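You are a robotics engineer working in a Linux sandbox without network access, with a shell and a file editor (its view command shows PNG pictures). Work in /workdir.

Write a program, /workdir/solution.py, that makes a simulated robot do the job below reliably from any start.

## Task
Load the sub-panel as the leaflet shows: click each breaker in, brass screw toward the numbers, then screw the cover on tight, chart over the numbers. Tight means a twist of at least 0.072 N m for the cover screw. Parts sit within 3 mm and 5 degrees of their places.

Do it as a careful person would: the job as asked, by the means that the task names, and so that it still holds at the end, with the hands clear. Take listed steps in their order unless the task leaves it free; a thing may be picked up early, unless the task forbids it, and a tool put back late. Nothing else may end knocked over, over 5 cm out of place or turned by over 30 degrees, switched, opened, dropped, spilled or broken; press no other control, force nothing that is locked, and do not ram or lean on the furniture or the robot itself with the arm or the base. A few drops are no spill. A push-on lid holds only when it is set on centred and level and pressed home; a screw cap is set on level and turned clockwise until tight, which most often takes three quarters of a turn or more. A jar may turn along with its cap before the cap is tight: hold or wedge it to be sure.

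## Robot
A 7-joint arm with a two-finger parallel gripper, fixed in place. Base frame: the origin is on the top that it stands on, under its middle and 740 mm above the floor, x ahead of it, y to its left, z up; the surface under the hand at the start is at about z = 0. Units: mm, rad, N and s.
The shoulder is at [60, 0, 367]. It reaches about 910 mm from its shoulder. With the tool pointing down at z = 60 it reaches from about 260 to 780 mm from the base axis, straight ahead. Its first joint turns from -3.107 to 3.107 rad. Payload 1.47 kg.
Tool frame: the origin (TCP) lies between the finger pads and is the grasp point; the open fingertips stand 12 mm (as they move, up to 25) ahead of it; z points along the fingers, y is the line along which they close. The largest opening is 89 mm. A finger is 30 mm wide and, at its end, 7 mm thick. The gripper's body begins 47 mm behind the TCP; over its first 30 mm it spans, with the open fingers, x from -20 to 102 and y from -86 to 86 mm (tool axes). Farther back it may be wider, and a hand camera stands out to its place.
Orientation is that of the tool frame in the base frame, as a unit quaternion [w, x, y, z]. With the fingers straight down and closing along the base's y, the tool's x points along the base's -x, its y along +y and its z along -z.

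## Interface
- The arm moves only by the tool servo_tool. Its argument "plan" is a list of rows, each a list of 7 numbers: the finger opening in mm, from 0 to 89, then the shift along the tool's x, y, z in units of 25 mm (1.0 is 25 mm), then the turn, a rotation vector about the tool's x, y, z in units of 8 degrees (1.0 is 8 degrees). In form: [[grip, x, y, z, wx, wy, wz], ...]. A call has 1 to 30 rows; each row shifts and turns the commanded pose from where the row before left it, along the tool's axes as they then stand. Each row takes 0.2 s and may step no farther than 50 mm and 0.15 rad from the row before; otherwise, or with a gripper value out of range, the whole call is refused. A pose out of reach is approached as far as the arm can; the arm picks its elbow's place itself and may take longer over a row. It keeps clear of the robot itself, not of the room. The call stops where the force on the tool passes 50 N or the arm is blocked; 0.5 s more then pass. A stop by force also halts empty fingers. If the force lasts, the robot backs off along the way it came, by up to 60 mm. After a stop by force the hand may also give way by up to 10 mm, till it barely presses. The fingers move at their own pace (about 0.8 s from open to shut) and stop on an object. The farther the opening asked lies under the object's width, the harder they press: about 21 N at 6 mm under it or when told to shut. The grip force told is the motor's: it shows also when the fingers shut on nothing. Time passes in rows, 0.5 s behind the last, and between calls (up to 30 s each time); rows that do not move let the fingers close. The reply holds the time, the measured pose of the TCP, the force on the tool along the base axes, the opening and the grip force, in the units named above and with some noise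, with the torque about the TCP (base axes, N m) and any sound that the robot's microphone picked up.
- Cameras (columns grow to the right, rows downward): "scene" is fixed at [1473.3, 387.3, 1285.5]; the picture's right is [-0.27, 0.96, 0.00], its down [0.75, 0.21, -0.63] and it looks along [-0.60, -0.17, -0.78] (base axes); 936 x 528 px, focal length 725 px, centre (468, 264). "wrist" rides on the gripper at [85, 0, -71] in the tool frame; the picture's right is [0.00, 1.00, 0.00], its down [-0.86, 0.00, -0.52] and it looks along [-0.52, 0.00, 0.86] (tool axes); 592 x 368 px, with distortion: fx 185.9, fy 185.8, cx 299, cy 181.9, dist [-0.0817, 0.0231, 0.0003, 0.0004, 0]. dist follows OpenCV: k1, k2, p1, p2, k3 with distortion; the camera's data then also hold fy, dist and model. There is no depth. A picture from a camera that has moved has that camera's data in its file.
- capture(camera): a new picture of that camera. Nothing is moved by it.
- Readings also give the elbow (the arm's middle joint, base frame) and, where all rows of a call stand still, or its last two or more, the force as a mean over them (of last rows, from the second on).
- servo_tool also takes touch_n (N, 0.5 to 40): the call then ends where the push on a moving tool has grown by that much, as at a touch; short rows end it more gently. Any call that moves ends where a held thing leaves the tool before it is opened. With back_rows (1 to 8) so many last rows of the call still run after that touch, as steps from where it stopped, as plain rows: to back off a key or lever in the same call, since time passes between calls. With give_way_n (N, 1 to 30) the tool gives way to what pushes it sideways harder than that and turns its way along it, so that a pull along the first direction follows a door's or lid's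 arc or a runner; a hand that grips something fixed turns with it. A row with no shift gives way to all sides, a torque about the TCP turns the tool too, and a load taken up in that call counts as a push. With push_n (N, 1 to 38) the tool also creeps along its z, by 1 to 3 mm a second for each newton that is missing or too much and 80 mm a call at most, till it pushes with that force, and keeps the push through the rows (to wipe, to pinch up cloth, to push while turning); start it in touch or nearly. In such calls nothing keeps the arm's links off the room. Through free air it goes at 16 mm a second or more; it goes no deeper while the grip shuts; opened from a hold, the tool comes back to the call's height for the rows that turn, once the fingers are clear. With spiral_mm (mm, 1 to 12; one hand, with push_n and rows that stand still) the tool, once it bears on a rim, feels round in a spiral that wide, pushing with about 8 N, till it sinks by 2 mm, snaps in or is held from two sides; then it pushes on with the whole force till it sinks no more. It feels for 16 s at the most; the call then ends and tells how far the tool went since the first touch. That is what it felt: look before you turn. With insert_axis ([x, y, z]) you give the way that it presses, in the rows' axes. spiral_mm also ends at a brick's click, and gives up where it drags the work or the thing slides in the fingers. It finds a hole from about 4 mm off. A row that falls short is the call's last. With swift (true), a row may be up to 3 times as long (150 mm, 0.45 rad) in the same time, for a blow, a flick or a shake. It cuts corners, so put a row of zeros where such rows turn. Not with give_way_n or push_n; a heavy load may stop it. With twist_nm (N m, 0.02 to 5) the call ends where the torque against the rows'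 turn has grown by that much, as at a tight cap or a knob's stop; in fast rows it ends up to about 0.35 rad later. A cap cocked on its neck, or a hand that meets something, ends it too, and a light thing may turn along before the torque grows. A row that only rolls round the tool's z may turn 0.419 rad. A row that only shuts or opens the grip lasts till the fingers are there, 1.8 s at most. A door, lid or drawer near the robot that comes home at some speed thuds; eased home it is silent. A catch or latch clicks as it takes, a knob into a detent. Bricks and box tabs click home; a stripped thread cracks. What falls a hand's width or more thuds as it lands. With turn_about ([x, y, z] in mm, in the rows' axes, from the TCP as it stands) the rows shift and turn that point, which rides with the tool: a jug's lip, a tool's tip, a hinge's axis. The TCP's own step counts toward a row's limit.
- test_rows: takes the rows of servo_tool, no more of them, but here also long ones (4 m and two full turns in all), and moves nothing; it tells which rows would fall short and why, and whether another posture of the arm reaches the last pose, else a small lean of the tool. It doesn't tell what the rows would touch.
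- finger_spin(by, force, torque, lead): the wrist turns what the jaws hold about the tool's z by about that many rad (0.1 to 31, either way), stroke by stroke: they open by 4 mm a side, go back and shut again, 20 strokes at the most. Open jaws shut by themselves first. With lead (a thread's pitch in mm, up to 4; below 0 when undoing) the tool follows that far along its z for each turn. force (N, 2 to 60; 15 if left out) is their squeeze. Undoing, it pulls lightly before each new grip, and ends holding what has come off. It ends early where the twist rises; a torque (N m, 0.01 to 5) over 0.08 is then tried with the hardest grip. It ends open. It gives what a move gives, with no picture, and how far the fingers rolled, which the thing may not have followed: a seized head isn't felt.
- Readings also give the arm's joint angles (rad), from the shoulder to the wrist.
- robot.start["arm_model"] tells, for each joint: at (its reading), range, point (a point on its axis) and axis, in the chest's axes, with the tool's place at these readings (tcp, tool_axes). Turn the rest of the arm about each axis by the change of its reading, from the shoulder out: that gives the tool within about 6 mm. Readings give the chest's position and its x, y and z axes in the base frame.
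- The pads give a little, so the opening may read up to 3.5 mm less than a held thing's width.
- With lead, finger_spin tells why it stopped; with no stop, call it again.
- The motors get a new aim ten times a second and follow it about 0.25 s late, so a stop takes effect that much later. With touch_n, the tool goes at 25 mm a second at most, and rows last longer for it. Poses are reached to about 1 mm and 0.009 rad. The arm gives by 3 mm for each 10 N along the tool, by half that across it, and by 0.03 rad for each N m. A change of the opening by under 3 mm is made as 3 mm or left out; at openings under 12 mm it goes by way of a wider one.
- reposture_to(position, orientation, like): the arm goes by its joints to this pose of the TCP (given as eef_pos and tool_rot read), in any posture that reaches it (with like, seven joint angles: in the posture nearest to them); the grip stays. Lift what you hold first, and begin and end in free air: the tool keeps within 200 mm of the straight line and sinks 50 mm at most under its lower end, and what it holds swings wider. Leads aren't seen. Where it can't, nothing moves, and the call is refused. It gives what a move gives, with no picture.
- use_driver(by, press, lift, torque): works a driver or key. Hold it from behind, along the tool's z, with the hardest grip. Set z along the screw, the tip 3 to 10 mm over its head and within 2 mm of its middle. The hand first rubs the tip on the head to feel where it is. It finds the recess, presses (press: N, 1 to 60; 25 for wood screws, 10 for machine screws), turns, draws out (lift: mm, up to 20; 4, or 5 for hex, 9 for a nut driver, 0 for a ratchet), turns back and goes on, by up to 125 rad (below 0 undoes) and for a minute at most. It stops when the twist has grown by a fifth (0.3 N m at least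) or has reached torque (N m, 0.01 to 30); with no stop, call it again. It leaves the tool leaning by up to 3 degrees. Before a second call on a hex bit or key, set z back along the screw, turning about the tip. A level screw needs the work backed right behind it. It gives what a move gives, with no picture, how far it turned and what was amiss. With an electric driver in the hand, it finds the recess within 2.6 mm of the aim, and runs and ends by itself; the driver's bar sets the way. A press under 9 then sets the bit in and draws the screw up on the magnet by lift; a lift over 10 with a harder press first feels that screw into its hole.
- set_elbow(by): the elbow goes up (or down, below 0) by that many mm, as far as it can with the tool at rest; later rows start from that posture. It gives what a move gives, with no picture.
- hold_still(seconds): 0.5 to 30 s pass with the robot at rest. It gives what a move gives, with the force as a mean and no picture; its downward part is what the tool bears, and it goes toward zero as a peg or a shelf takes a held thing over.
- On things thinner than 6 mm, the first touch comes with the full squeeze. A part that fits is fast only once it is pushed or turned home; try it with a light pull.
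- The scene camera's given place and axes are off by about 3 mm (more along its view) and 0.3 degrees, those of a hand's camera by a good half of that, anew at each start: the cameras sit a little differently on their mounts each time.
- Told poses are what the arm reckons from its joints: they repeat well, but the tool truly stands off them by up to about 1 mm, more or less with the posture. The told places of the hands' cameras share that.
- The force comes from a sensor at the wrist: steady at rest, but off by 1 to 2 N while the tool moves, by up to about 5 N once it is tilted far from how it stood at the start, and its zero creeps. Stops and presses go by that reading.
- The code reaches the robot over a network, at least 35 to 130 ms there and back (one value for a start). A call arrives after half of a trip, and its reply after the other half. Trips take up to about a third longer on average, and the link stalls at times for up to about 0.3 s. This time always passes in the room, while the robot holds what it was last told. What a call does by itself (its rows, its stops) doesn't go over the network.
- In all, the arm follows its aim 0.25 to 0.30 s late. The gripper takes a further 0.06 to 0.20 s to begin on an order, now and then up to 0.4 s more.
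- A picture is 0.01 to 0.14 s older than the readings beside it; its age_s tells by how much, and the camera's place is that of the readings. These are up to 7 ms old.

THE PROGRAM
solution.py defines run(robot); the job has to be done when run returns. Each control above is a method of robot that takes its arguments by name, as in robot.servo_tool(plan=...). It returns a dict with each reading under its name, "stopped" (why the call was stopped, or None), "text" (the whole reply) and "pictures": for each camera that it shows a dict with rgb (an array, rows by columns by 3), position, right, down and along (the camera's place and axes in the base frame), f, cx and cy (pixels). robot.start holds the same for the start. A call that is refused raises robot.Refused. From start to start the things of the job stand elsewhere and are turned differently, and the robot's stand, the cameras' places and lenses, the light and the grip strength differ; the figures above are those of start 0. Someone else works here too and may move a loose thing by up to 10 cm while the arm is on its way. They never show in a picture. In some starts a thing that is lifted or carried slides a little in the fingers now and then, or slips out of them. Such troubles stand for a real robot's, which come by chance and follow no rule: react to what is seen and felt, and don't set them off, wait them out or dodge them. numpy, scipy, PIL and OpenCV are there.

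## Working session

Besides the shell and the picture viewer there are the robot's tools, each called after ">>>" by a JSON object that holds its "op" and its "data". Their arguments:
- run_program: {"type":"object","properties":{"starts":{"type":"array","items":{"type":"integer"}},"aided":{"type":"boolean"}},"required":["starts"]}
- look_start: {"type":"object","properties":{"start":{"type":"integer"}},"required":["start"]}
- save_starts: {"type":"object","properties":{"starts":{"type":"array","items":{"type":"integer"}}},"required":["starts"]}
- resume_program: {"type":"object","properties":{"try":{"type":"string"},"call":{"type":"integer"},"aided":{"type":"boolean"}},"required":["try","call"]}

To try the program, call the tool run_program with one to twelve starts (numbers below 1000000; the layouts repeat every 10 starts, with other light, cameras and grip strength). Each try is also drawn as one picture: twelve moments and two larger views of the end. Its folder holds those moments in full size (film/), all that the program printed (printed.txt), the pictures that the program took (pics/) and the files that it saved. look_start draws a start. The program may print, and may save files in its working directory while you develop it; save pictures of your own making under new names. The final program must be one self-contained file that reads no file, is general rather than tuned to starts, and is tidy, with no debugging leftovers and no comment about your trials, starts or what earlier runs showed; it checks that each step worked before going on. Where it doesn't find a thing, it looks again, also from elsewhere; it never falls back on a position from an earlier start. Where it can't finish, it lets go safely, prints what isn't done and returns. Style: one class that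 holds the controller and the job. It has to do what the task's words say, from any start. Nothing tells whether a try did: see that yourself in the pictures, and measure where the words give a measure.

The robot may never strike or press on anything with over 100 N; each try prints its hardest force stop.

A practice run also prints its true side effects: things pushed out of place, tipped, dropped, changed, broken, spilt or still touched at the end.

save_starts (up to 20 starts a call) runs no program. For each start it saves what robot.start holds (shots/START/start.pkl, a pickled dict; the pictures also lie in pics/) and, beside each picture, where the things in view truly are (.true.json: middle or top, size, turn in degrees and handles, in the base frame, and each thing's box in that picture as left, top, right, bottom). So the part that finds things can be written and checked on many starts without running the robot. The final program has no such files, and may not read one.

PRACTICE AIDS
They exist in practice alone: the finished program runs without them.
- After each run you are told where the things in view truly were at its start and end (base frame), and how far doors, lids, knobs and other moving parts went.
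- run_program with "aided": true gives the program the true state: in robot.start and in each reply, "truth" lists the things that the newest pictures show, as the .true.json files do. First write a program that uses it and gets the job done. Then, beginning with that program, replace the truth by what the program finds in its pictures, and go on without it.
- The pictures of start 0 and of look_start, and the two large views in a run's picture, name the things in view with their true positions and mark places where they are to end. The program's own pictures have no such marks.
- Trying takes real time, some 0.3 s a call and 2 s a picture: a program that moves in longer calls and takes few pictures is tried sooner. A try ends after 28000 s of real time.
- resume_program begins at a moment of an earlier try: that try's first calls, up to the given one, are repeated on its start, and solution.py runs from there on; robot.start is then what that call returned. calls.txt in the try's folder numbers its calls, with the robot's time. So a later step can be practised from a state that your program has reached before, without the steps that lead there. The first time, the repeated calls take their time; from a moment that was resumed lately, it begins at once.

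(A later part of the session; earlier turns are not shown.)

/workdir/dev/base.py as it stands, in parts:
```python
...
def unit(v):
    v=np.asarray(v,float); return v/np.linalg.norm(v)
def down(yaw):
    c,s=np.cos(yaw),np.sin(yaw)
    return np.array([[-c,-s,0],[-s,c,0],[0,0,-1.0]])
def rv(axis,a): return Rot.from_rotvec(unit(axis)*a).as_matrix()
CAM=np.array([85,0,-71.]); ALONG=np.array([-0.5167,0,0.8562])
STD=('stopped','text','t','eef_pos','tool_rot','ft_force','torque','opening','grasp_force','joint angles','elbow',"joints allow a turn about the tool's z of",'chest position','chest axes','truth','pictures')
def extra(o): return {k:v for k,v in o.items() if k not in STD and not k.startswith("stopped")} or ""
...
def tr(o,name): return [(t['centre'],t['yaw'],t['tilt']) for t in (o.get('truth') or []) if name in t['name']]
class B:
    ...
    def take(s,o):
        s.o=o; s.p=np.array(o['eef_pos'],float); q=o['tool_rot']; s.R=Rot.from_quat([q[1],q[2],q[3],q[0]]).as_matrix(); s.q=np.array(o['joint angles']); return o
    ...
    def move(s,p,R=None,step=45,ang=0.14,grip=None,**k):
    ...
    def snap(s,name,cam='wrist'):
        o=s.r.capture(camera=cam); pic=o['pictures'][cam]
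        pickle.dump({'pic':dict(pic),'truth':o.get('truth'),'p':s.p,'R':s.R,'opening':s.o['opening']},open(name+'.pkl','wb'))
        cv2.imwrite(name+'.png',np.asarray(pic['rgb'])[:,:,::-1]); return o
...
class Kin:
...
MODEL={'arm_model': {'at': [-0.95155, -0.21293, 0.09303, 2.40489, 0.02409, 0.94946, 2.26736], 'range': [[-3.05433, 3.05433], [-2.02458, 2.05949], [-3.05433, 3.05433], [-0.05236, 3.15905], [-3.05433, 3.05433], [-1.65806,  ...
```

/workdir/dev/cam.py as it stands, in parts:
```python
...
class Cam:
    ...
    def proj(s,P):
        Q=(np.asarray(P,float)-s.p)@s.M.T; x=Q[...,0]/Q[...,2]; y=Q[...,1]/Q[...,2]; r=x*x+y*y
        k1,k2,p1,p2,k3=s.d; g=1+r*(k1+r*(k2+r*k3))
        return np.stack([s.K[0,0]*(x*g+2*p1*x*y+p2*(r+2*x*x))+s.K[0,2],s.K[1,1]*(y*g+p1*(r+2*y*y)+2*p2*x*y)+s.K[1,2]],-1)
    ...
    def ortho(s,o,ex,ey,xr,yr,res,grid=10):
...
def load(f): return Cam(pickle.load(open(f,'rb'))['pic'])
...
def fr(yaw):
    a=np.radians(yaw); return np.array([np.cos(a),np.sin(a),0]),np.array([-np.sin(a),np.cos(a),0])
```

View /workdir/v/a.png

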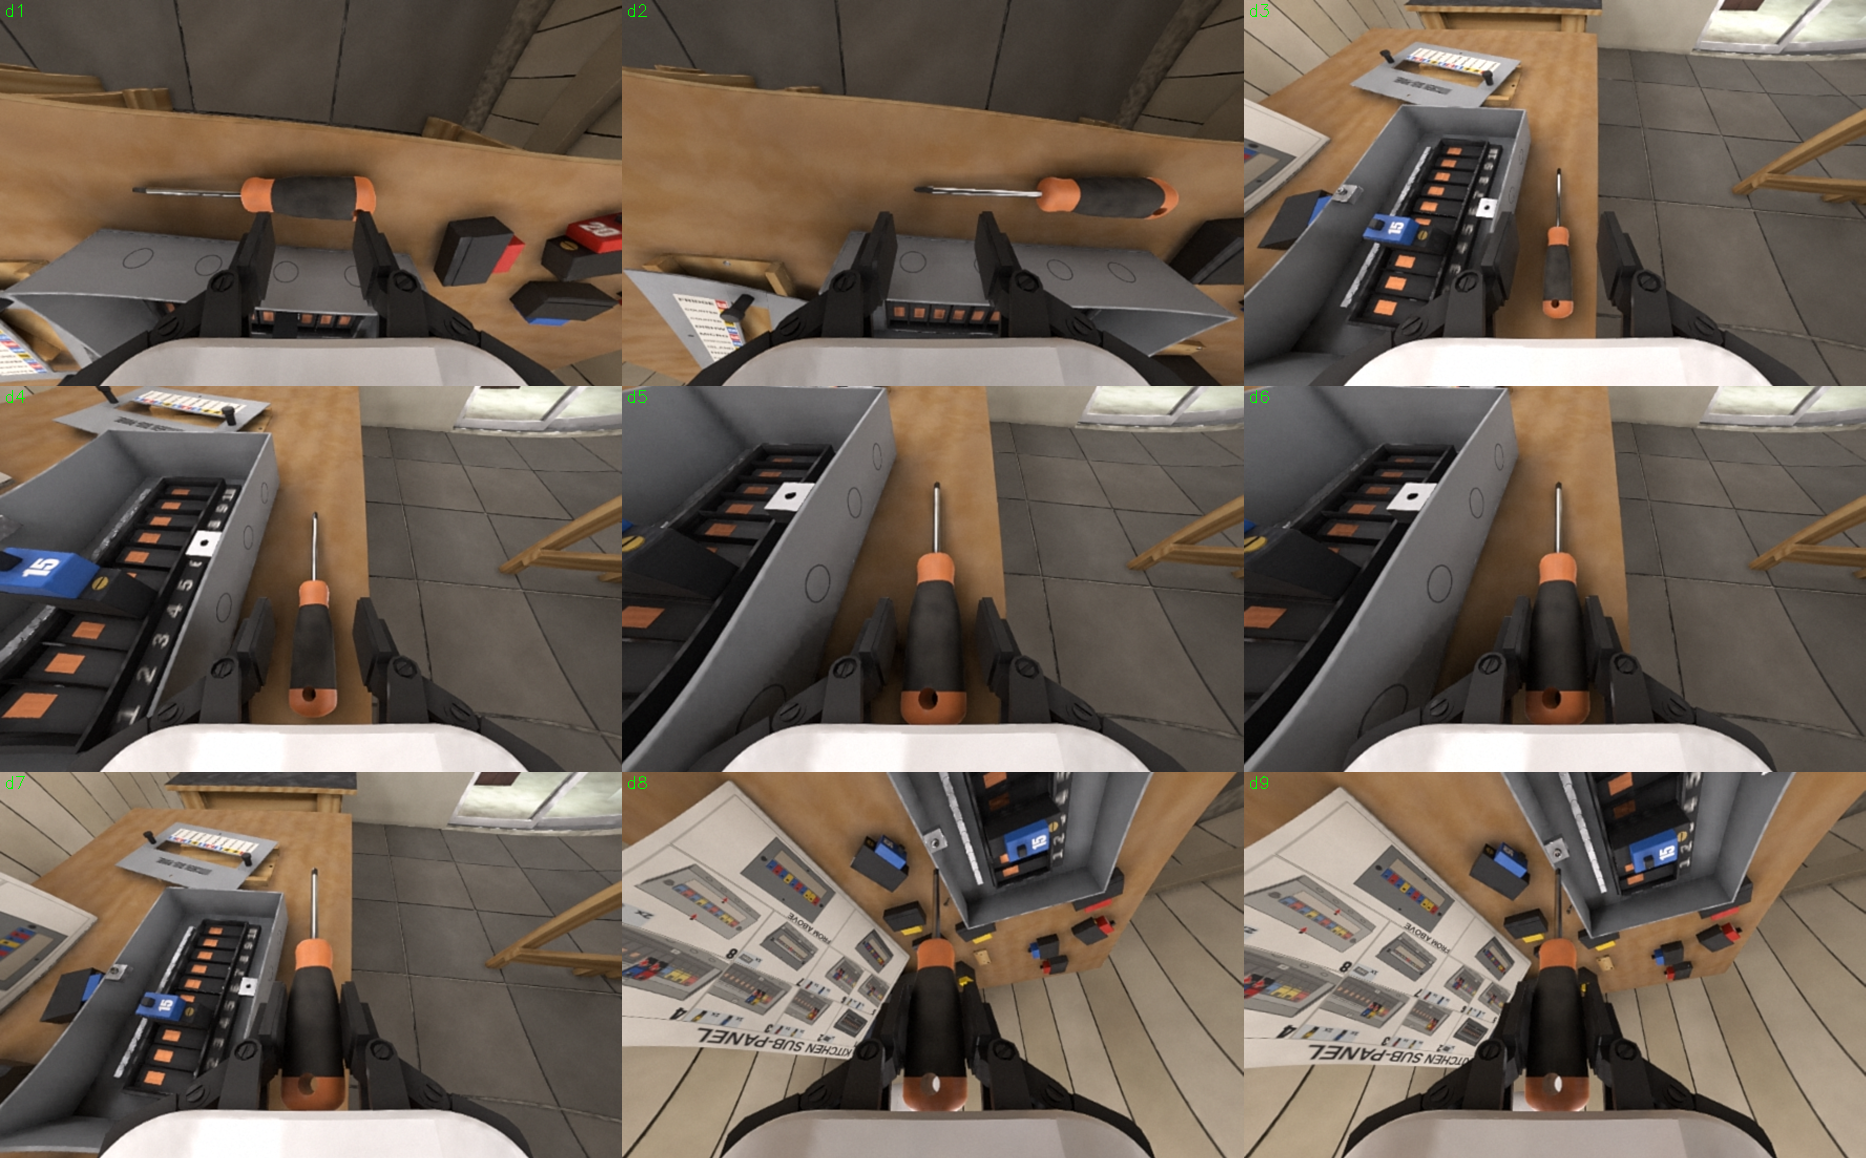

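```bash
cd /workdir && tail -1 runs/015_start0/calls.txt; cat dev/base.py > solution.py && cat >> solution.py <<'EOF'
def run(robot):
    b=B(robot); r=np.radians; b.k=Kin(MODEL); b.grip=0
    tl=np.array([73.1,-0.58,149.5]); al=unit([0.4977,0,0.8673])
    def rep(n,o):
        T=robot.capture(camera='wrist'); tp=b.p+b.R@tl; F=np.array(o['ft_force']); 
        tz=o['torque'][2]-np.cross(tp-b.p,F)[2]/1000
        print(n,round(np.degrees(np.arctan2(b.R[1,1],b.R[0,1])),1),'tip',tp.round(1),o['torque'],round(tz,3),o['ft_force'],tr(T,'cover screw')[:1],tr(T,'driver'),(o['stopped'] or '')[:30],o.get('heard',''))
    rep('a',b.take(robot.hold_still(seconds=1)))
    o=b.move(b.cp-Z*16,step=0.7,touch_n=2); rep('t',o); b.snap('e0')
    o=b.take(robot.servo_tool(plan=[[0,0,0,0,0,0,0]]*4,push_n=8,insert_axis=[float(x) for x in al])); rep('p',o)
    for i in range(36):
        o=b.take(robot.servo_tool(plan=[[0,0,0,0,*[float(x) for x in al*(0.6 if i<10 else 0.25)]]]*2,push_n=10,insert_axis=[float(x) for x in al],turn_about=[float(x) for x in tl])); rep(i,o)
        if i%6==0: b.snap(f'e1{i:02}')
EOF
```

```text
104 282.8 s capture
```

>>> {"op": "resume_program", "data": {"try": "015_start0", "call": 104, "aided": true}}

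```text
start 0: the program ran to its end; ended at 330 s after 85 calls; force stops 0; side effects: subpanel driver is still touched; picture: runs/016_start0/film.png
truly, at the start (base frame, mm): grey sub-panel middle [605.0, 89.0, 33.0], turned 45.0 degrees; sub-panel cover middle [741.0, 437.0, 29.0], turned 119.0 degrees; twenty amp breaker middle [294.0, -316.0, 12.0], turned -46.0 degrees; ground fault breaker middle [362.0, -12.0, 12.0], turned 56.0 degrees; ground fault breaker middle [339.0, 141.0, 12.0], turned 40.0 degrees; fifteen amp breaker middle [460.0, 206.0, 12.0], turned 157.0 degrees; twenty amp breaker middle [530.0, -163.0, 12.0], turned 58.0 degrees; fifteen amp breaker middle [357.0, -209.0, 12.0], turned -41.0 degrees; ground fault breaker middle [185.0, -74.0, 37.0], turned -30.0 degrees; fifteen amp breaker middle [268.0, 62.0, 12.0], turned 53.0 degrees; twenty amp breaker middle [463.0, -264.0, 12.0], turned 166.0 degrees; fifteen amp breaker middle [343.0, -111.0, 37.0], turned 43.0 degrees; cover screw middle [436.0, -345.0, 4.0], turned -75.0 degrees; cover screw middle [408.0, 82.0, 4.0], turned 0.0 degrees
truly, at the end (base frame, mm): grey sub-panel middle [605.0, 89.0, 33.0], turned 45.0 degrees; sub-panel cover middle [741.0, 437.0, 29.0], turned 119.0 degrees; twenty amp breaker middle [294.0, -316.0, 12.0], turned -46.0 degrees; ground fault breaker middle [362.0, -12.0, 12.0], turned 56.0 degrees; ground fault breaker middle [339.0, 141.0, 12.0], turned 40.0 degrees; fifteen amp breaker middle [460.0, 206.0, 12.0], turned 157.0 degrees; twenty amp breaker middle [530.0, -163.0, 12.0], turned 58.0 degrees; fifteen amp breaker middle [357.0, -209.0, 12.0], turned -41.0 degrees; ground fault breaker middle [185.0,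 -74.0, 37.0], turned -30.0 degrees; fifteen amp breaker middle [268.0, 62.0, 12.0], turned 53.0 degrees; twenty amp breaker middle [463.0, -264.0, 12.0], turned 166.0 degrees; fifteen amp breaker middle [578.0, 62.0, 53.0], turned 45.0 degrees; cover screw middle [540.0, 154.0, 63.0], turned 39.0 degrees; cross screwdriver middle [539.0, 157.0, 168.0], turned 159.0 degrees; leaflet middle [277.0, 314.0, 133.0], turned 43.0 degrees
2.1, -1.2, 10.1] [([540.0, 154.0, 63.0], 39.0, 0)] [([539.0, 154.0, 168.0], -74.0, 90)]  
20 150.2 tip [540.6 153.9  65.8] [0.22, 0.09, 0.01] 0.001 [-1.7, -1.1, 7.9] [([540.0, 154.0, 63.0], 39.0, 0)] [([539.0, 153.0, 168.0], -78.0, 90)]  
21 146.1 tip [540.9 154.5  65.7] [0.11, 0.22, 0.0] -0.007 [-1.1, -0.5, 9.2] [([540.0, 154.0, 63.0], 39.0, 0)] [([539.0, 154.0, 168.0], -112.0, 90)]  
22 142.1 tip [540.7 154.3  65.7] [0.25, 0.05, 0.03] 0.022 [-1.4, -0.6, 8.8] [([540.0, 154.0, 63.0], 39.0, 0)] [([539.0, 154.0, 168.0], -92.0, 90)]  
23 138.2 tip [541.4 154.5  65.8] [0.16, 0.21, 0.01] 0.008 [-2.2, -1.8, 9.1] [([540.0, 154.0, 63.0], 39.0, 0)] [([539.0, 154.0, 168.0], -124.0, 90)]  
24 134.3 tip [541.4 154.6  65.7] [0.24, 0.04, 0.02] 0.011 [-1.9, -0.6, 8.9] [([540.0, 154.0, 63.0], 39.0, 0)] [([539.0, 154.0, 168.0], -72.0, 90)]  
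25 130.3 tip [541.3 154.6  65.6] [0.22, 0.07, 0.02] 0.004 [-2.5, -0.4, 9.8] [([540.0, 154.0, 63.0], 39.0, 0)] [([540.0, 154.0, 168.0], 166.0, 90)]  
26 126.2 tip [541.3 155.   65.7] [-0.04, 0.17, -0.02] -0.036 [-2.5, -0.1, 10.3] [([540.0, 154.0, 63.0], 39.0, 0)] [([540.0, 155.0, 168.0], -158.0, 89)]  
27 122.2 tip [541.3 155.1  65.6] [0.25, -0.04, 0.01] 0.003 [-2.2, -0.6, 8.3] [([540.0, 154.0, 63.0], 39.0, 0)] [([539.0, 155.0, 168.0], -149.0, 90)]  
28 118.1 tip [541.8 155.4  66. ] [0.05, -0.01, -0.06] -0.067 [-1.8, -0.3, 8.1] [([540.0, 154.0, 63.0], 39.0, 0)] [([539.0, 155.0, 168.0], -177.0, 90)]  
29 114.2 tip [542.1 155.2  65.6] [0.07, 0.03, -0.02] -0.026 [-2.3, -0.4, 10.9] [([540.0, 154.0, 63.0], 39.0, 0)] [([540.0, 155.0, 168.0], 177.0, 89)]  
30 110.3 tip [542.1 155.2  65.8] [0.04, -0.03, -0.08] -0.09 [-2.4, 0.1, 7.8] [([540.0, 154.0, 63.0], 39.0, 0)] [([540.0, 155.0, 168.0], 176.0, 89)]  
31 106.5 tip [543.3 156.5  65.7] [0.24, -0.06, 0.07] 0.063 [-1.6, 0.0, 11.2] [([540.0, 154.0, 63.0], 39.0, 0)] [([540.0, 155.0, 168.0], 163.0, 89)]  
32 102.5 tip [543.7 156.   65.8] [0.06, -0.27, -0.02] -0.024 [-2.4, -0.2, 11.4] [([540.0, 154.0, 63.0], 39.0, 0)] [([540.0, 156.0, 168.0], 169.0, 89)]  
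33 98.3 tip [542.6 156.   65.7] [0.13, -0.23, -0.01] -0.021 [-0.3, 0.8, 7.4] [([540.0, 154.0, 63.0], 39.0, 0)] [([540.0, 157.0, 168.0], 176.0, 89)]  
34 94.4 tip [542.7 156.2  65.6] [0.12, -0.11, -0.02] -0.024 [-1.4, 0.1, 10.2] [([540.0, 154.0, 63.0], 39.0, 0)] [([540.0, 157.0, 168.0], 156.0, 89)]  
35 90.4 tip [542.7 156.2  65.7] [0.13, -0.21, -0.01] -0.026 [-1.6, 1.2, 8.8] [([540.0, 154.0, 63.0], 39.0, 0)] [([539.0, 157.0, 168.0], 159.0, 89)]
```

```bash
cd /workdir && cat runs/016_start0/printed.txt | cut -c1-250 | head -32
```

```text
a -69.8 tip [540.  153.4  82.3] [-0.02, 0.09, -0.01] -0.01 [0.9, 0.3, -0.7] [([540.0, 154.0, 63.0], 39.0, 0)] [([540.0, 154.0, 185.0], 36.0, 90)]  
move [549.9 156.9 232.2] -> [549.4 157.  233.2] ang 0.0 F [0.8, 0.2, -0.7] T [-0.02, 0.07, -0.01] o 33.3 20.9 
t -69.8 tip [539.5 153.5  67.1] [-0.02, 0.07, -0.01] -0.011 [0.8, 0.2, -0.7] [([540.0, 154.0, 63.0], 39.0, 0)] [([539.0, 154.0, 169.0], 38.0, 90)]  
p -69.9 tip [540.  153.6  65.9] [-0.1, 0.28, -0.01] -0.01 [0.1, 0.0, 7.4] [([540.0, 154.0, 63.0], 39.0, 0)] [([540.0, 154.0, 168.0], 138.0, 90)]  
0 -79.5 tip [540.7 152.7  65.7] [-0.04, 0.17, 0.01] 0.006 [0.6, -0.3, 8.4] [([540.0, 154.0, 63.0], 39.0, 0)] [([541.0, 153.0, 168.0], -57.0, 90)]  
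1 -88.9 tip [541.2 152.1  65.7] [-0.11, 0.19, 0.01] 0.005 [0.7, -0.5, 8.4] [([540.0, 154.0, 63.0], 39.0, 0)] [([541.0, 152.0, 168.0], 1.0, 90)]  
2 -98.8 tip [541.5 151.7  65.9] [-0.23, 0.14, 0.0] -0.016 [0.9, -1.6, 9.1] [([540.0, 154.0, 63.0], 39.0, 0)] [([541.0, 152.0, 168.0], -53.0, 90)]  
3 -108.1 tip [541.1 151.1  66. ] [-0.13, 0.2, 0.01] -0.007 [0.6, -2.0, 8.3] [([540.0, 154.0, 63.0], 39.0, 0)] [([541.0, 152.0, 168.0], -35.0, 90)]  
4 -117.7 tip [540.6 151.   65.6] [-0.16, 0.09, 0.03] 0.018 [0.6, -1.6, 9.1] [([540.0, 154.0, 63.0], 39.0, 0)] [([541.0, 151.0, 168.0], 55.0, 90)]  
5 -127.3 tip [540.5 151.3  65.7] [-0.11, 0.2, 0.02] 0.007 [0.6, -2.1, 9.2] [([540.0, 154.0, 63.0], 39.0, 0)] [([541.0, 151.0, 168.0], 43.0, 90)]  
6 -137.0 tip [540.2 151.4  65.6] [0.02, 0.27, 0.02] -0.002 [-0.7, -2.2, 9.2] [([540.0, 154.0, 63.0], 39.0, 0)] [([541.0, 151.0, 168.0], 179.0, 90)]  
7 -146.7 tip [540.1 152.1  65.8] [-0.09, 0.3, 0.03] 0.009 [-0.5, -2.5, 9.6] [([540.0, 154.0, 63.0], 39.0, 0)] [([541.0, 152.0, 168.0], 162.0, 90)]  
8 -156.0 tip [540.4 152.2  65.8] [-0.01, 0.23, 0.02] 0.007 [-0.6, -1.7, 9.1] [([540.0, 154.0, 63.0], 39.0, 0)] [([541.0, 152.0, 168.0], -106.0, 90)]  
9 -165.9 tip [540.5 152.8  65.7] [0.06, 0.15, 0.0] -0.008 [-0.4, -1.8, 8.9] [([540.0, 154.0, 63.0], 39.0, 0)] [([540.0, 152.0, 168.0], 44.0, 90)]  
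10 -169.9 tip [540.6 152.8  65.7] [0.05, 0.2, 0.02] 0.008 [-0.9, -1.9, 9.0] [([540.0, 154.0, 63.0], 39.0, 0)] [([540.0, 153.0, 168.0], -81.0, 90)]  
11 -173.8 tip [540.7 152.8  66. ] [0.01, 0.25, 0.0] -0.018 [-1.6, -2.0, 8.9] [([540.0, 154.0, 63.0], 39.0, 0)] [([540.0, 153.0, 168.0], -53.0, 90)]  
12 -177.7 tip [540.3 152.9  65.8] [0.04, 0.26, 0.02] 0.011 [-0.9, -1.9, 8.7] [([540.0, 154.0, 63.0], 39.0, 0)] [([540.0, 152.0, 168.0], 29.0, 90)]  
13 178.2 tip [540.4 152.8  65.9] [0.11, 0.21, 0.05] 0.047 [-0.5, -1.5, 9.0] [([540.0, 154.0, 63.0], 39.0, 0)] [([539.0, 153.0, 168.0], -18.0, 90)]  
14 174.4 tip [540.1 153.2  65.8] [0.03, 0.25, 0.04] 0.029 [-1.2, -1.4, 9.2] [([540.0, 154.0, 63.0], 39.0, 0)] [([539.0, 152.0, 168.0], 13.0, 90)]  
15 170.1 tip [540.1 153.6  65.7] [0.13, 0.31, 0.05] 0.039 [-1.2, -1.3, 8.3] [([540.0, 154.0, 63.0], 39.0, 0)] [([540.0, 153.0, 168.0], 69.0, 90)]  
16 166.4 tip [540.3 153.6  65.6] [0.17, 0.19, -0.01] -0.026 [-1.7, -1.3, 9.9] [([540.0, 154.0, 63.0], 39.0, 0)] [([540.0, 152.0, 168.0], 67.0, 90)]  
17 162.1 tip [540.7 153.8  65.8] [0.18, 0.2, 0.01] -0.003 [-1.4, -0.7, 9.8] [([540.0, 154.0, 63.0], 39.0, 0)] [([539.0, 153.0, 168.0], 38.0, 90)]  
18 158.3 tip [540.2 154.1  65.5] [0.16, 0.26, 0.05] 0.042 [-1.1, -0.8, 9.8] [([540.0, 154.0, 63.0], 39.0, 0)] [([539.0, 153.0, 168.0], 2.0, 90)]  
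19 154.2 tip [540.3 153.9  65.6] [0.12, 0.19, 0.02] 0.007 [-2.1, -1.2, 10.1] [([540.0, 154.0, 63.0], 39.0, 0)] [([539.0, 154.0, 168.0], -74.0, 90)]  
20 150.2 tip [540.6 153.9  65.8] [0.22, 0.09, 0.01] 0.001 [-1.7, -1.1, 7.9] [([540.0, 154.0, 63.0], 39.0, 0)] [([539.0, 153.0, 168.0], -78.0, 90)]  
21 146.1 tip [540.9 154.5  65.7] [0.11, 0.22, 0.0] -0.007 [-1.1, -0.5, 9.2] [([540.0, 154.0, 63.0], 39.0, 0)] [([539.0, 154.0, 168.0], -112.0, 90)]  
22 142.1 tip [540.7 154.3  65.7] [0.25, 0.05, 0.03] 0.022 [-1.4, -0.6, 8.8] [([540.0, 154.0, 63.0], 39.0, 0)] [([539.0, 154.0, 168.0], -92.0, 90)]  
23 138.2 tip [541.4 154.5  65.8] [0.16, 0.21, 0.01] 0.008 [-2.2, -1.8, 9.1] [([540.0, 154.0, 63.0], 39.0, 0)] [([539.0, 154.0, 168.0], -124.0, 90)]  
24 134.3 tip [541.4 154.6  65.7] [0.24, 0.04, 0.02] 0.011 [-1.9, -0.6, 8.9] [([540.0, 154.0, 63.0], 39.0, 0)] [([539.0, 154.0, 168.0], -72.0, 90)]  
25 130.3 tip [541.3 154.6  65.6] [0.22, 0.07, 0.02] 0.004 [-2.5, -0.4, 9.8] [([540.0, 154.0, 63.0], 39.0, 0)] [([540.0, 154.0, 168.0], 166.0, 90)]  
26 126.2 tip [541.3 155.   65.7] [-0.04, 0.17, -0.02] -0.036 [-2.5, -0.1, 10.3] [([540.0, 154.0, 63.0], 39.0, 0)] [([540.0, 155.0, 168.0], -158.0, 89)]  
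27 122.2 tip [541.3 155.1  65.6] [0.25, -0.04, 0.01] 0.003 [-2.2, -0.6, 8.3] [([540.0, 154.0, 63.0], 39.0, 0)] [([539.0, 155.0, 168.0], -149.0, 90)]  
```

```bash
cd /workdir && python - <<'EOF'
import sys,pickle,glob; sys.path.insert(0,'dev')
from cam import *
tl=np.array([73.1,-0.58,149.5]); ims=[]
for f in ['runs/015_start0/d6.pkl','runs/015_start0/d8.pkl','runs/015_start0/d9.pkl','runs/016_start0/e0.pkl']+sorted(glob.glob('runs/016_start0/e1*.pkl'))[:4]:
    d=pickle.load(open(f,'rb')); c=Cam(d['pic']); uv=c.proj(d['p']+d['R']@tl); u,v=uv.astype(int)
    im=cv2.resize(c.rgb[v-22:v+22,u-22:u+22,::-1],None,fx=9,fy=9,interpolation=cv2.INTER_CUBIC); im=(255*(im/255.)**0.7).astype(np.uint8)
    for P,col in ((uv,(0,255,0)),(c.proj([539.5,153.5,72]),(0,0,255))): cv2.circle(im,tuple(((P-[u-22,v-22]+.5)*9).astype(int)),2,col,-1)
    ims.append(im)
cv2.imwrite('v/a.png',np.vstack([np.hstack(ims[:4]),np.hstack(ims[4:])]))
EOF
```

```text
(no output)
```

View /workdir/v/a.png

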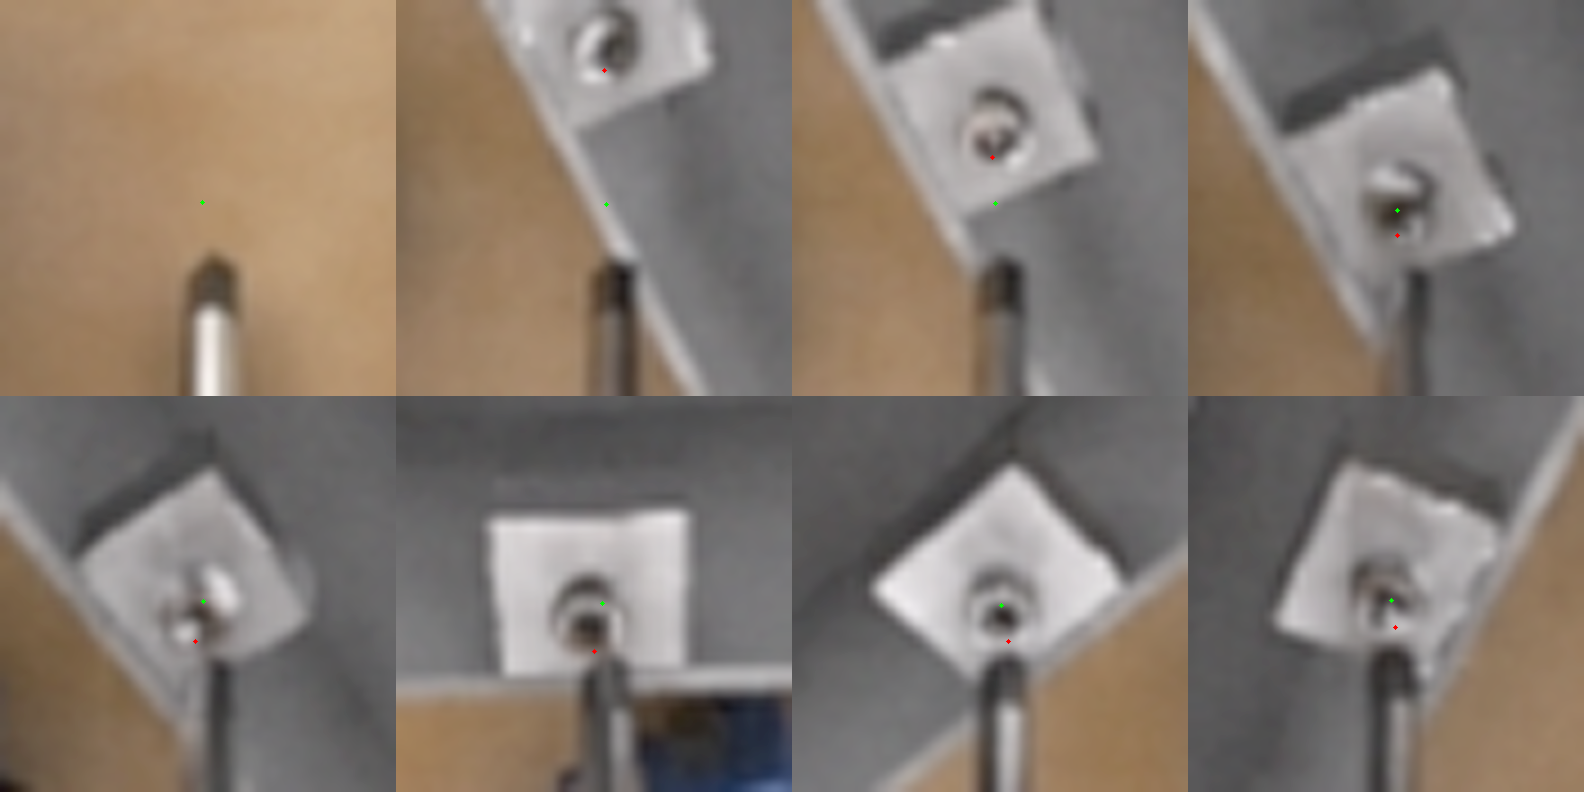

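```bash
cd /workdir && cat dev/base.py > solution.py && cat >> solution.py <<'EOF'
def run(robot):
    b=B(robot); r=np.radians; b.k=Kin(MODEL); b.grip=0
    tl=np.array([63.8,0.3,154.5]); al=unit([np.sin(r(26)),0,np.cos(r(26))])
    S=np.array([539.6,153.8,72.]); R2=down(r(230))@rv([0,1,0],np.arctan2(-al[0],al[2]))
    b.move(b.cp+Z*10); b.move(S+Z*15-R2@tl,R2); b.move(S+Z*3-R2@tl,step=3); b.snap('e00')
    def rep(n,o):
        T=robot.capture(camera='wrist'); tp=b.p+b.R@tl; F=np.array(o['ft_force']); 
        tz=o['torque'][2]-np.cross(tp-b.p,F)[2]/1000
        print(n,round(np.degrees(np.arctan2(b.R[1,1],b.R[0,1])),1),'tip',tp.round(1),o['torque'],round(tz,3),o['ft_force'],tr(T,'cover screw')[0][1],(o['stopped'] or '')[:30],o.get('heard',''))
    rep('a',b.take(robot.hold_still(seconds=1)))
    o=b.move(b.cp-Z*10,step=0.5,touch_n=2); rep('t',o); b.snap('e01')
    o=b.take(robot.servo_tool(plan=[[0,0,0,0,0,0,0]]*4,push_n=8,insert_axis=[float(x) for x in al])); rep('p',o)
    for i in range(36):
        o=b.take(robot.servo_tool(plan=[[0,0,0,0,*[float(x) for x in al*(0.6 if i<4 else 0.2)]]]*2,push_n=10,insert_axis=[float(x) for x in al],turn_about=[float(x) for x in tl])); rep(i,o)
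        if i%6==0: b.snap(f'e1{i:02}')
EOF
cat > dev/tipcrop.py <<'EOF'
import sys,pickle,glob; sys.path.insert(0,'dev')
from cam import *
tl=np.array([63.8,0.3,154.5]); ims=[]
for f in sorted(glob.glob(sys.argv[1]+'/e*.pkl'))[:8]:
    d=pickle.load(open(f,'rb')); c=Cam(d['pic']); uv=c.proj(d['p']+d['R']@tl); u,v=uv.astype(int)
    im=cv2.resize(c.rgb[v-20:v+20,u-20:u+20,::-1],None,fx=7,fy=7,interpolation=cv2.INTER_CUBIC); im=(255*(im/255.)**0.7).astype(np.uint8)
    ims.append(im)
cv2.imwrite('v/a.png',np.vstack([np.hstack(ims[:4]),np.hstack(ims[4:])]))
EOF
```

```text
(no output)
```

>>> {"op": "resume_program", "data": {"try": "015_start0", "call": 104, "aided": true}}

```text
start 0: the program ran to its end; ended at 331 s after 89 calls; force stops 0; side effects: subpanel driver is still touched; picture: runs/017_start0/film.png
truly, at the start (base frame, mm): grey sub-panel middle [605.0, 89.0, 33.0], turned 45.0 degrees; sub-panel cover middle [741.0, 437.0, 29.0], turned 119.0 degrees; twenty amp breaker middle [294.0, -316.0, 12.0], turned -46.0 degrees; ground fault breaker middle [362.0, -12.0, 12.0], turned 56.0 degrees; ground fault breaker middle [339.0, 141.0, 12.0], turned 40.0 degrees; fifteen amp breaker middle [460.0, 206.0, 12.0], turned 157.0 degrees; twenty amp breaker middle [530.0, -163.0, 12.0], turned 58.0 degrees; fifteen amp breaker middle [357.0, -209.0, 12.0], turned -41.0 degrees; ground fault breaker middle [185.0, -74.0, 37.0], turned -30.0 degrees; fifteen amp breaker middle [268.0, 62.0, 12.0], turned 53.0 degrees; twenty amp breaker middle [463.0, -264.0, 12.0], turned 166.0 degrees; fifteen amp breaker middle [343.0, -111.0, 37.0], turned 43.0 degrees; cover screw middle [436.0, -345.0, 4.0], turned -75.0 degrees; cover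 screw middle [408.0, 82.0, 4.0], turned 0.0 degrees
truly, at the end (base frame, mm): grey sub-panel middle [605.0, 89.0, 33.0], turned 45.0 degrees; sub-panel cover middle [741.0, 437.0, 29.0], turned 119.0 degrees; twenty amp breaker middle [294.0, -316.0, 12.0], turned -46.0 degrees; ground fault breaker middle [362.0, -12.0, 12.0], turned 56.0 degrees; ground fault breaker middle [339.0, 141.0, 12.0], turned 40.0 degrees; fifteen amp breaker middle [460.0, 206.0, 12.0], turned 157.0 degrees; twenty amp breaker middle [530.0, -163.0, 12.0], turned 58.0 degrees; fifteen amp breaker middle [357.0, -209.0, 12.0], turned -41.0 degrees; fifteen amp breaker middle [268.0, 62.0, 12.0], turned 53.0 degrees; twenty amp breaker middle [463.0, -264.0, 12.0], turned 166.0 degrees; fifteen amp breaker middle [578.0, 62.0, 53.0], turned 45.0 degrees; cover screw middle [540.0, 154.0, 63.0], turned -35.0 degrees; cover screw middle [408.0, 82.0, 4.0], turned 0.0 degrees; cross screwdriver middle [544.0, 149.0, 171.0], turned -41.0 degrees; leaflet middle [277.0, 314.0, 133.0], turned 43.0 degrees
 -0.013 [0.1, -1.3, 8.8] 9.0  
7 -91.3 tip [541.1 153.3  68.9] [-0.15, 0.19, 0.01] 0.003 [0.6, -0.6, 8.9] 5.0  
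8 -94.4 tip [541.5 152.6  69. ] [-0.14, 0.27, 0.0] -0.014 [0.0, -1.4, 10.5] 2.0  
9 -97.6 tip [541.5 152.6  69. ] [-0.16, 0.18, -0.01] -0.022 [0.2, -1.3, 8.5] -1.0  
10 -100.9 tip [541.2 152.4  68.8] [-0.09, 0.32, 0.01] -0.003 [-0.1, -1.2, 9.1] -4.0  
11 -103.9 tip [540.9 152.4  68.8] [-0.16, 0.2, 0.0] -0.016 [0.3, -1.5, 8.9] -7.0  
12 -107.2 tip [541.1 152.7  68.8] [-0.23, 0.29, 0.06] 0.041 [0.5, -1.8, 9.3] -9.0  
13 -110.5 tip [541.2 152.7  69. ] [-0.09, 0.19, 0.01] -0.008 [-0.2, -1.8, 8.4] -10.0  
14 -113.6 tip [540.8 152.4  68.9] [-0.12, 0.27, -0.01] -0.03 [-0.5, -1.7, 9.2] -10.0  
15 -116.8 tip [540.7 152.5  68.9] [-0.19, 0.27, 0.08] 0.061 [-0.3, -1.7, 10.3] -12.0  
16 -119.9 tip [540.9 152.5  68.9] [-0.12, 0.28, 0.09] 0.075 [0.6, -1.8, 8.7] -14.0  
17 -123.0 tip [540.6 152.2  68.8] [-0.09, 0.24, 0.09] 0.07 [-0.4, -1.9, 9.7] -17.0  
18 -126.2 tip [540.6 152.5  68.9] [-0.11, 0.24, 0.13] 0.105 [-0.3, -2.6, 9.6] -20.0  
19 -129.2 tip [540.4 152.5  68.8] [-0.21, 0.34, 0.22] 0.198 [-0.6, -2.3, 10.8] -23.0  
20 -132.2 tip [540.8 152.3  68.7] [-0.08, 0.32, 0.23] 0.206 [-0.3, -2.6, 8.9] -26.0  
21 -135.4 tip [540.5 152.5  69. ] [-0.05, 0.34, 0.26] 0.235 [-0.5, -2.7, 9.5] -29.0  
22 -138.9 tip [540.5 152.6  68.6] [-0.05, 0.19, 0.25] 0.233 [-0.4, -1.9, 8.9] -33.0  
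23 -141.6 tip [540.2 152.9  68.5] [-0.12, 0.25, 0.48] 0.458 [-0.5, -2.3, 10.0] -35.0  
24 -144.4 tip [541.6 153.4  68.6] [0.03, -0.03, 0.66] 0.661 [1.2, -1.3, 6.4] -35.0  
25 -147.7 tip [541.7 153.5  68.4] [-0.03, 0.13, 0.65] 0.646 [0.7, -1.8, 8.8] -35.0  
26 -151.0 tip [541.9 153.2  68.2] [-0.1, 0.07, 0.62] 0.614 [0.4, -1.7, 8.5] -35.0  
27 -154.2 tip [542.3 153.3  67.9] [-0.03, 0.06, 0.54] 0.535 [0.2, -1.9, 8.5] -35.0  
28 -157.5 tip [542.2 152.6  67.7] [-0.03, 0.03, 0.49] 0.483 [0.0, -2.0, 8.9] -35.0  
29 -161.1 tip [541.1 153.1  67.6] [-0.08, 0.21, 0.4] 0.381 [-1.2, -2.2, 8.9] -35.0  
30 -164.1 tip [541.1 153.   67.5] [-0.03, 0.14, 0.38] 0.37 [-0.5, -1.5, 8.3] -35.0  
31 -166.9 tip [541.2 153.6  67.2] [-0.01, 0.15, 0.53] 0.524 [-0.1, -2.0, 8.5] -35.0  
32 -170.1 tip [541.5 153.1  66.9] [-0.04, 0.26, 0.68] 0.67 [-0.5, -2.4, 10.4] -35.0  
33 -173.3 tip [541.5 153.1  66.7] [0.03, 0.11, 0.67] 0.664 [-0.2, -2.4, 7.9] -35.0  
34 -176.4 tip [541.7 153.5  66.5] [0.02, 0.19, 0.6] 0.589 [-1.0, -1.6, 10.9] -35.0  
35 -179.8 tip [541.5 154.3  66.7] [0.05, 0.1, 0.61] 0.605 [-0.4, -2.1, 7.8] -35.0
```

```bash
cd /workdir && cat runs/017_start0/printed.txt | cut -c1-250 | head -26; python dev/tipcrop.py runs/017_start0
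```

```text
move [550.1 157.  258.3] -> [549.9 156.7 257.8] ang 0.0 F [0.2, 0.1, -1.0] T [-0.02, 0.03, 0.0] o 33.3 20.7 
move [546.  161.9 253.8] -> [546.3 162.2 254.5] ang 0.43 F [-0.1, 0.2, -1.5] T [-0.06, 0.0, 0.0] o 33.3 20.9 
move [546.  161.9 241.8] -> [545.9 161.8 241.8] ang 0.26 F [0.3, 0.7, -0.9] T [-0.09, 0.03, 0.01] o 33.3 21.3 
a -40.2 tip [539.3 153.1  75.4] [-0.12, 0.05, 0.01] 0.012 [0.4, 0.9, -1.0] 39.0  
STOP stopped in row 15: the force on the tool changed by as much as was asked; the commanded pose now lies on the row's line, as far along as the tool got
move [546.  161.9 231.8] -> [545.8 161.5 236.8] ang 0.43 F [0.2, 0.2, -0.7] T [-0.15, 0.17, -0.02] o 33.3 20.9 
t -40.2 tip [538.6 152.5  70. ] [-0.15, 0.17, -0.02] -0.02 [0.2, 0.2, -0.7] 39.0 stopped in row 15: the force o 
p -40.2 tip [539.8 153.2  70.1] [-0.24, 0.36, -0.02] -0.013 [-0.5, 0.4, 8.0] 39.0  
0 -49.7 tip [541.  154.1  70. ] [-0.21, 0.25, -0.01] -0.006 [-0.4, 0.1, 9.8] 39.0  
1 -59.2 tip [541.2 154.   69.1] [-0.07, 0.15, -0.02] -0.024 [-0.1, -0.5, 6.6] 37.0  
2 -68.8 tip [541.1 153.4  69. ] [-0.17, 0.24, 0.0] -0.005 [-0.2, -0.6, 10.3] 28.0  
3 -78.5 tip [541.4 153.   69.2] [-0.17, 0.18, -0.01] -0.019 [0.1, -0.9, 8.5] 18.0  
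4 -81.5 tip [541.4 153.2  69.1] [-0.2, 0.2, 0.01] -0.003 [0.7, -1.1, 8.7] 15.0  
5 -84.9 tip [541.6 153.3  68.8] [-0.21, 0.19, 0.01] -0.003 [0.2, -1.3, 10.0] 12.0  
6 -88.1 tip [541.7 153.   68.8] [-0.16, 0.2, 0.0] -0.013 [0.1, -1.3, 8.8] 9.0  
7 -91.3 tip [541.1 153.3  68.9] [-0.15, 0.19, 0.01] 0.003 [0.6, -0.6, 8.9] 5.0  
8 -94.4 tip [541.5 152.6  69. ] [-0.14, 0.27, 0.0] -0.014 [0.0, -1.4, 10.5] 2.0  
9 -97.6 tip [541.5 152.6  69. ] [-0.16, 0.18, -0.01] -0.022 [0.2, -1.3, 8.5] -1.0  
10 -100.9 tip [541.2 152.4  68.8] [-0.09, 0.32, 0.01] -0.003 [-0.1, -1.2, 9.1] -4.0  
11 -103.9 tip [540.9 152.4  68.8] [-0.16, 0.2, 0.0] -0.016 [0.3, -1.5, 8.9] -7.0  
12 -107.2 tip [541.1 152.7  68.8] [-0.23, 0.29, 0.06] 0.041 [0.5, -1.8, 9.3] -9.0  
13 -110.5 tip [541.2 152.7  69. ] [-0.09, 0.19, 0.01] -0.008 [-0.2, -1.8, 8.4] -10.0  
14 -113.6 tip [540.8 152.4  68.9] [-0.12, 0.27, -0.01] -0.03 [-0.5, -1.7, 9.2] -10.0  
15 -116.8 tip [540.7 152.5  68.9] [-0.19, 0.27, 0.08] 0.061 [-0.3, -1.7, 10.3] -12.0  
16 -119.9 tip [540.9 152.5  68.9] [-0.12, 0.28, 0.09] 0.075 [0.6, -1.8, 8.7] -14.0  
17 -123.0 tip [540.6 152.2  68.8] [-0.09, 0.24, 0.09] 0.07 [-0.4, -1.9, 9.7] -17.0  
```

View /workdir/v/a.png

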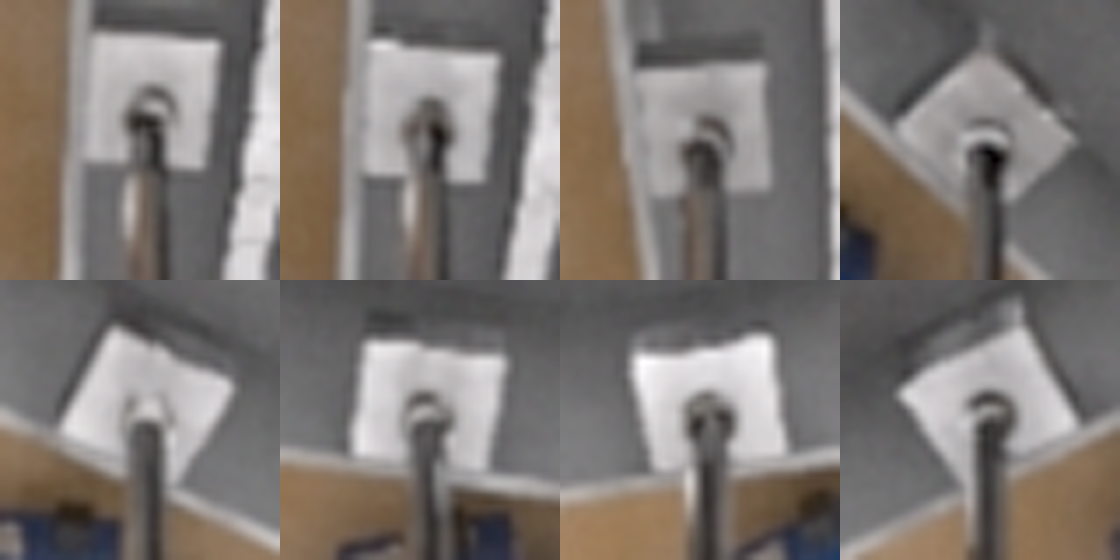

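```bash
cd /workdir && cat > dev/plan.py <<'EOF'
import sys,pickle,json,glob; sys.path.insert(0,'dev')
from cam import *
ims=[]
for s in range(10):
    st=pickle.load(open(f'shots/{s}/start.pkl','rb')); c=Cam(st['pictures']['scene'])
    res=2.2; xr=(-50,1100); yr=(-600,750)
    im=c.ortho([0,0,10],[1,0,0],[0,1,0],xr,yr,res,0)
    px=lambda p:(int((p[0]-xr[0])/res),int((yr[1]-p[1])/res))
    for r in (200,714,790): cv2.circle(im,px((60,0)),int(r/res),(0,255,0),1)
    for f in glob.glob(f'shots/{s}/pics/*scene.true.json'):
        for t in json.load(open(f))['things']:
            if 'panel' in t['name'] or 'leaf' in t['name']:
                ex,ey=fr(t['yaw']); P=[px(np.array(t['centre'])+ex*a*t['size'][0]/2+ey*b*t['size'][1]/2) for a,b in ((1,1),(1,-1),(-1,-1),(-1,1))]
                cv2.polylines(im,[np.array(P)],True,(255,0,255),1)
                if 'cover' in t['name']: print(s,t['centre'],t['yaw'],t['tilt'])
    cv2.putText(im,str(s),(5,25),0,1,(0,255,255),2); ims.append(im[:,20:])
cv2.imwrite('v/a.png',np.vstack([np.hstack(ims[:4]),np.hstack(ims[4:8]),np.hstack(ims[8:]+[ims[0]*0]*2)]))
EOF
python dev/plan.py
```

```text
0 [741.0, 437.0, 29.0] 119.0 0
1 [741.0, 464.0, 29.0] 154.0 0
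2 [895.0, -140.0, 26.0] -66.0 7
3 [812.0, 270.0, 29.0] -58.0 0
4 [756.0, 476.0, 29.0] 44.0 0
5 [749.0, 326.0, 29.0] -46.0 0
6 [792.0, 365.0, 29.0] 153.0 0
7 [833.0, 232.0, 29.0] 131.0 0
8 [817.0, 369.0, 28.0] -69.0 5
9 [795.0, 377.0, 26.0] 123.0 4
```

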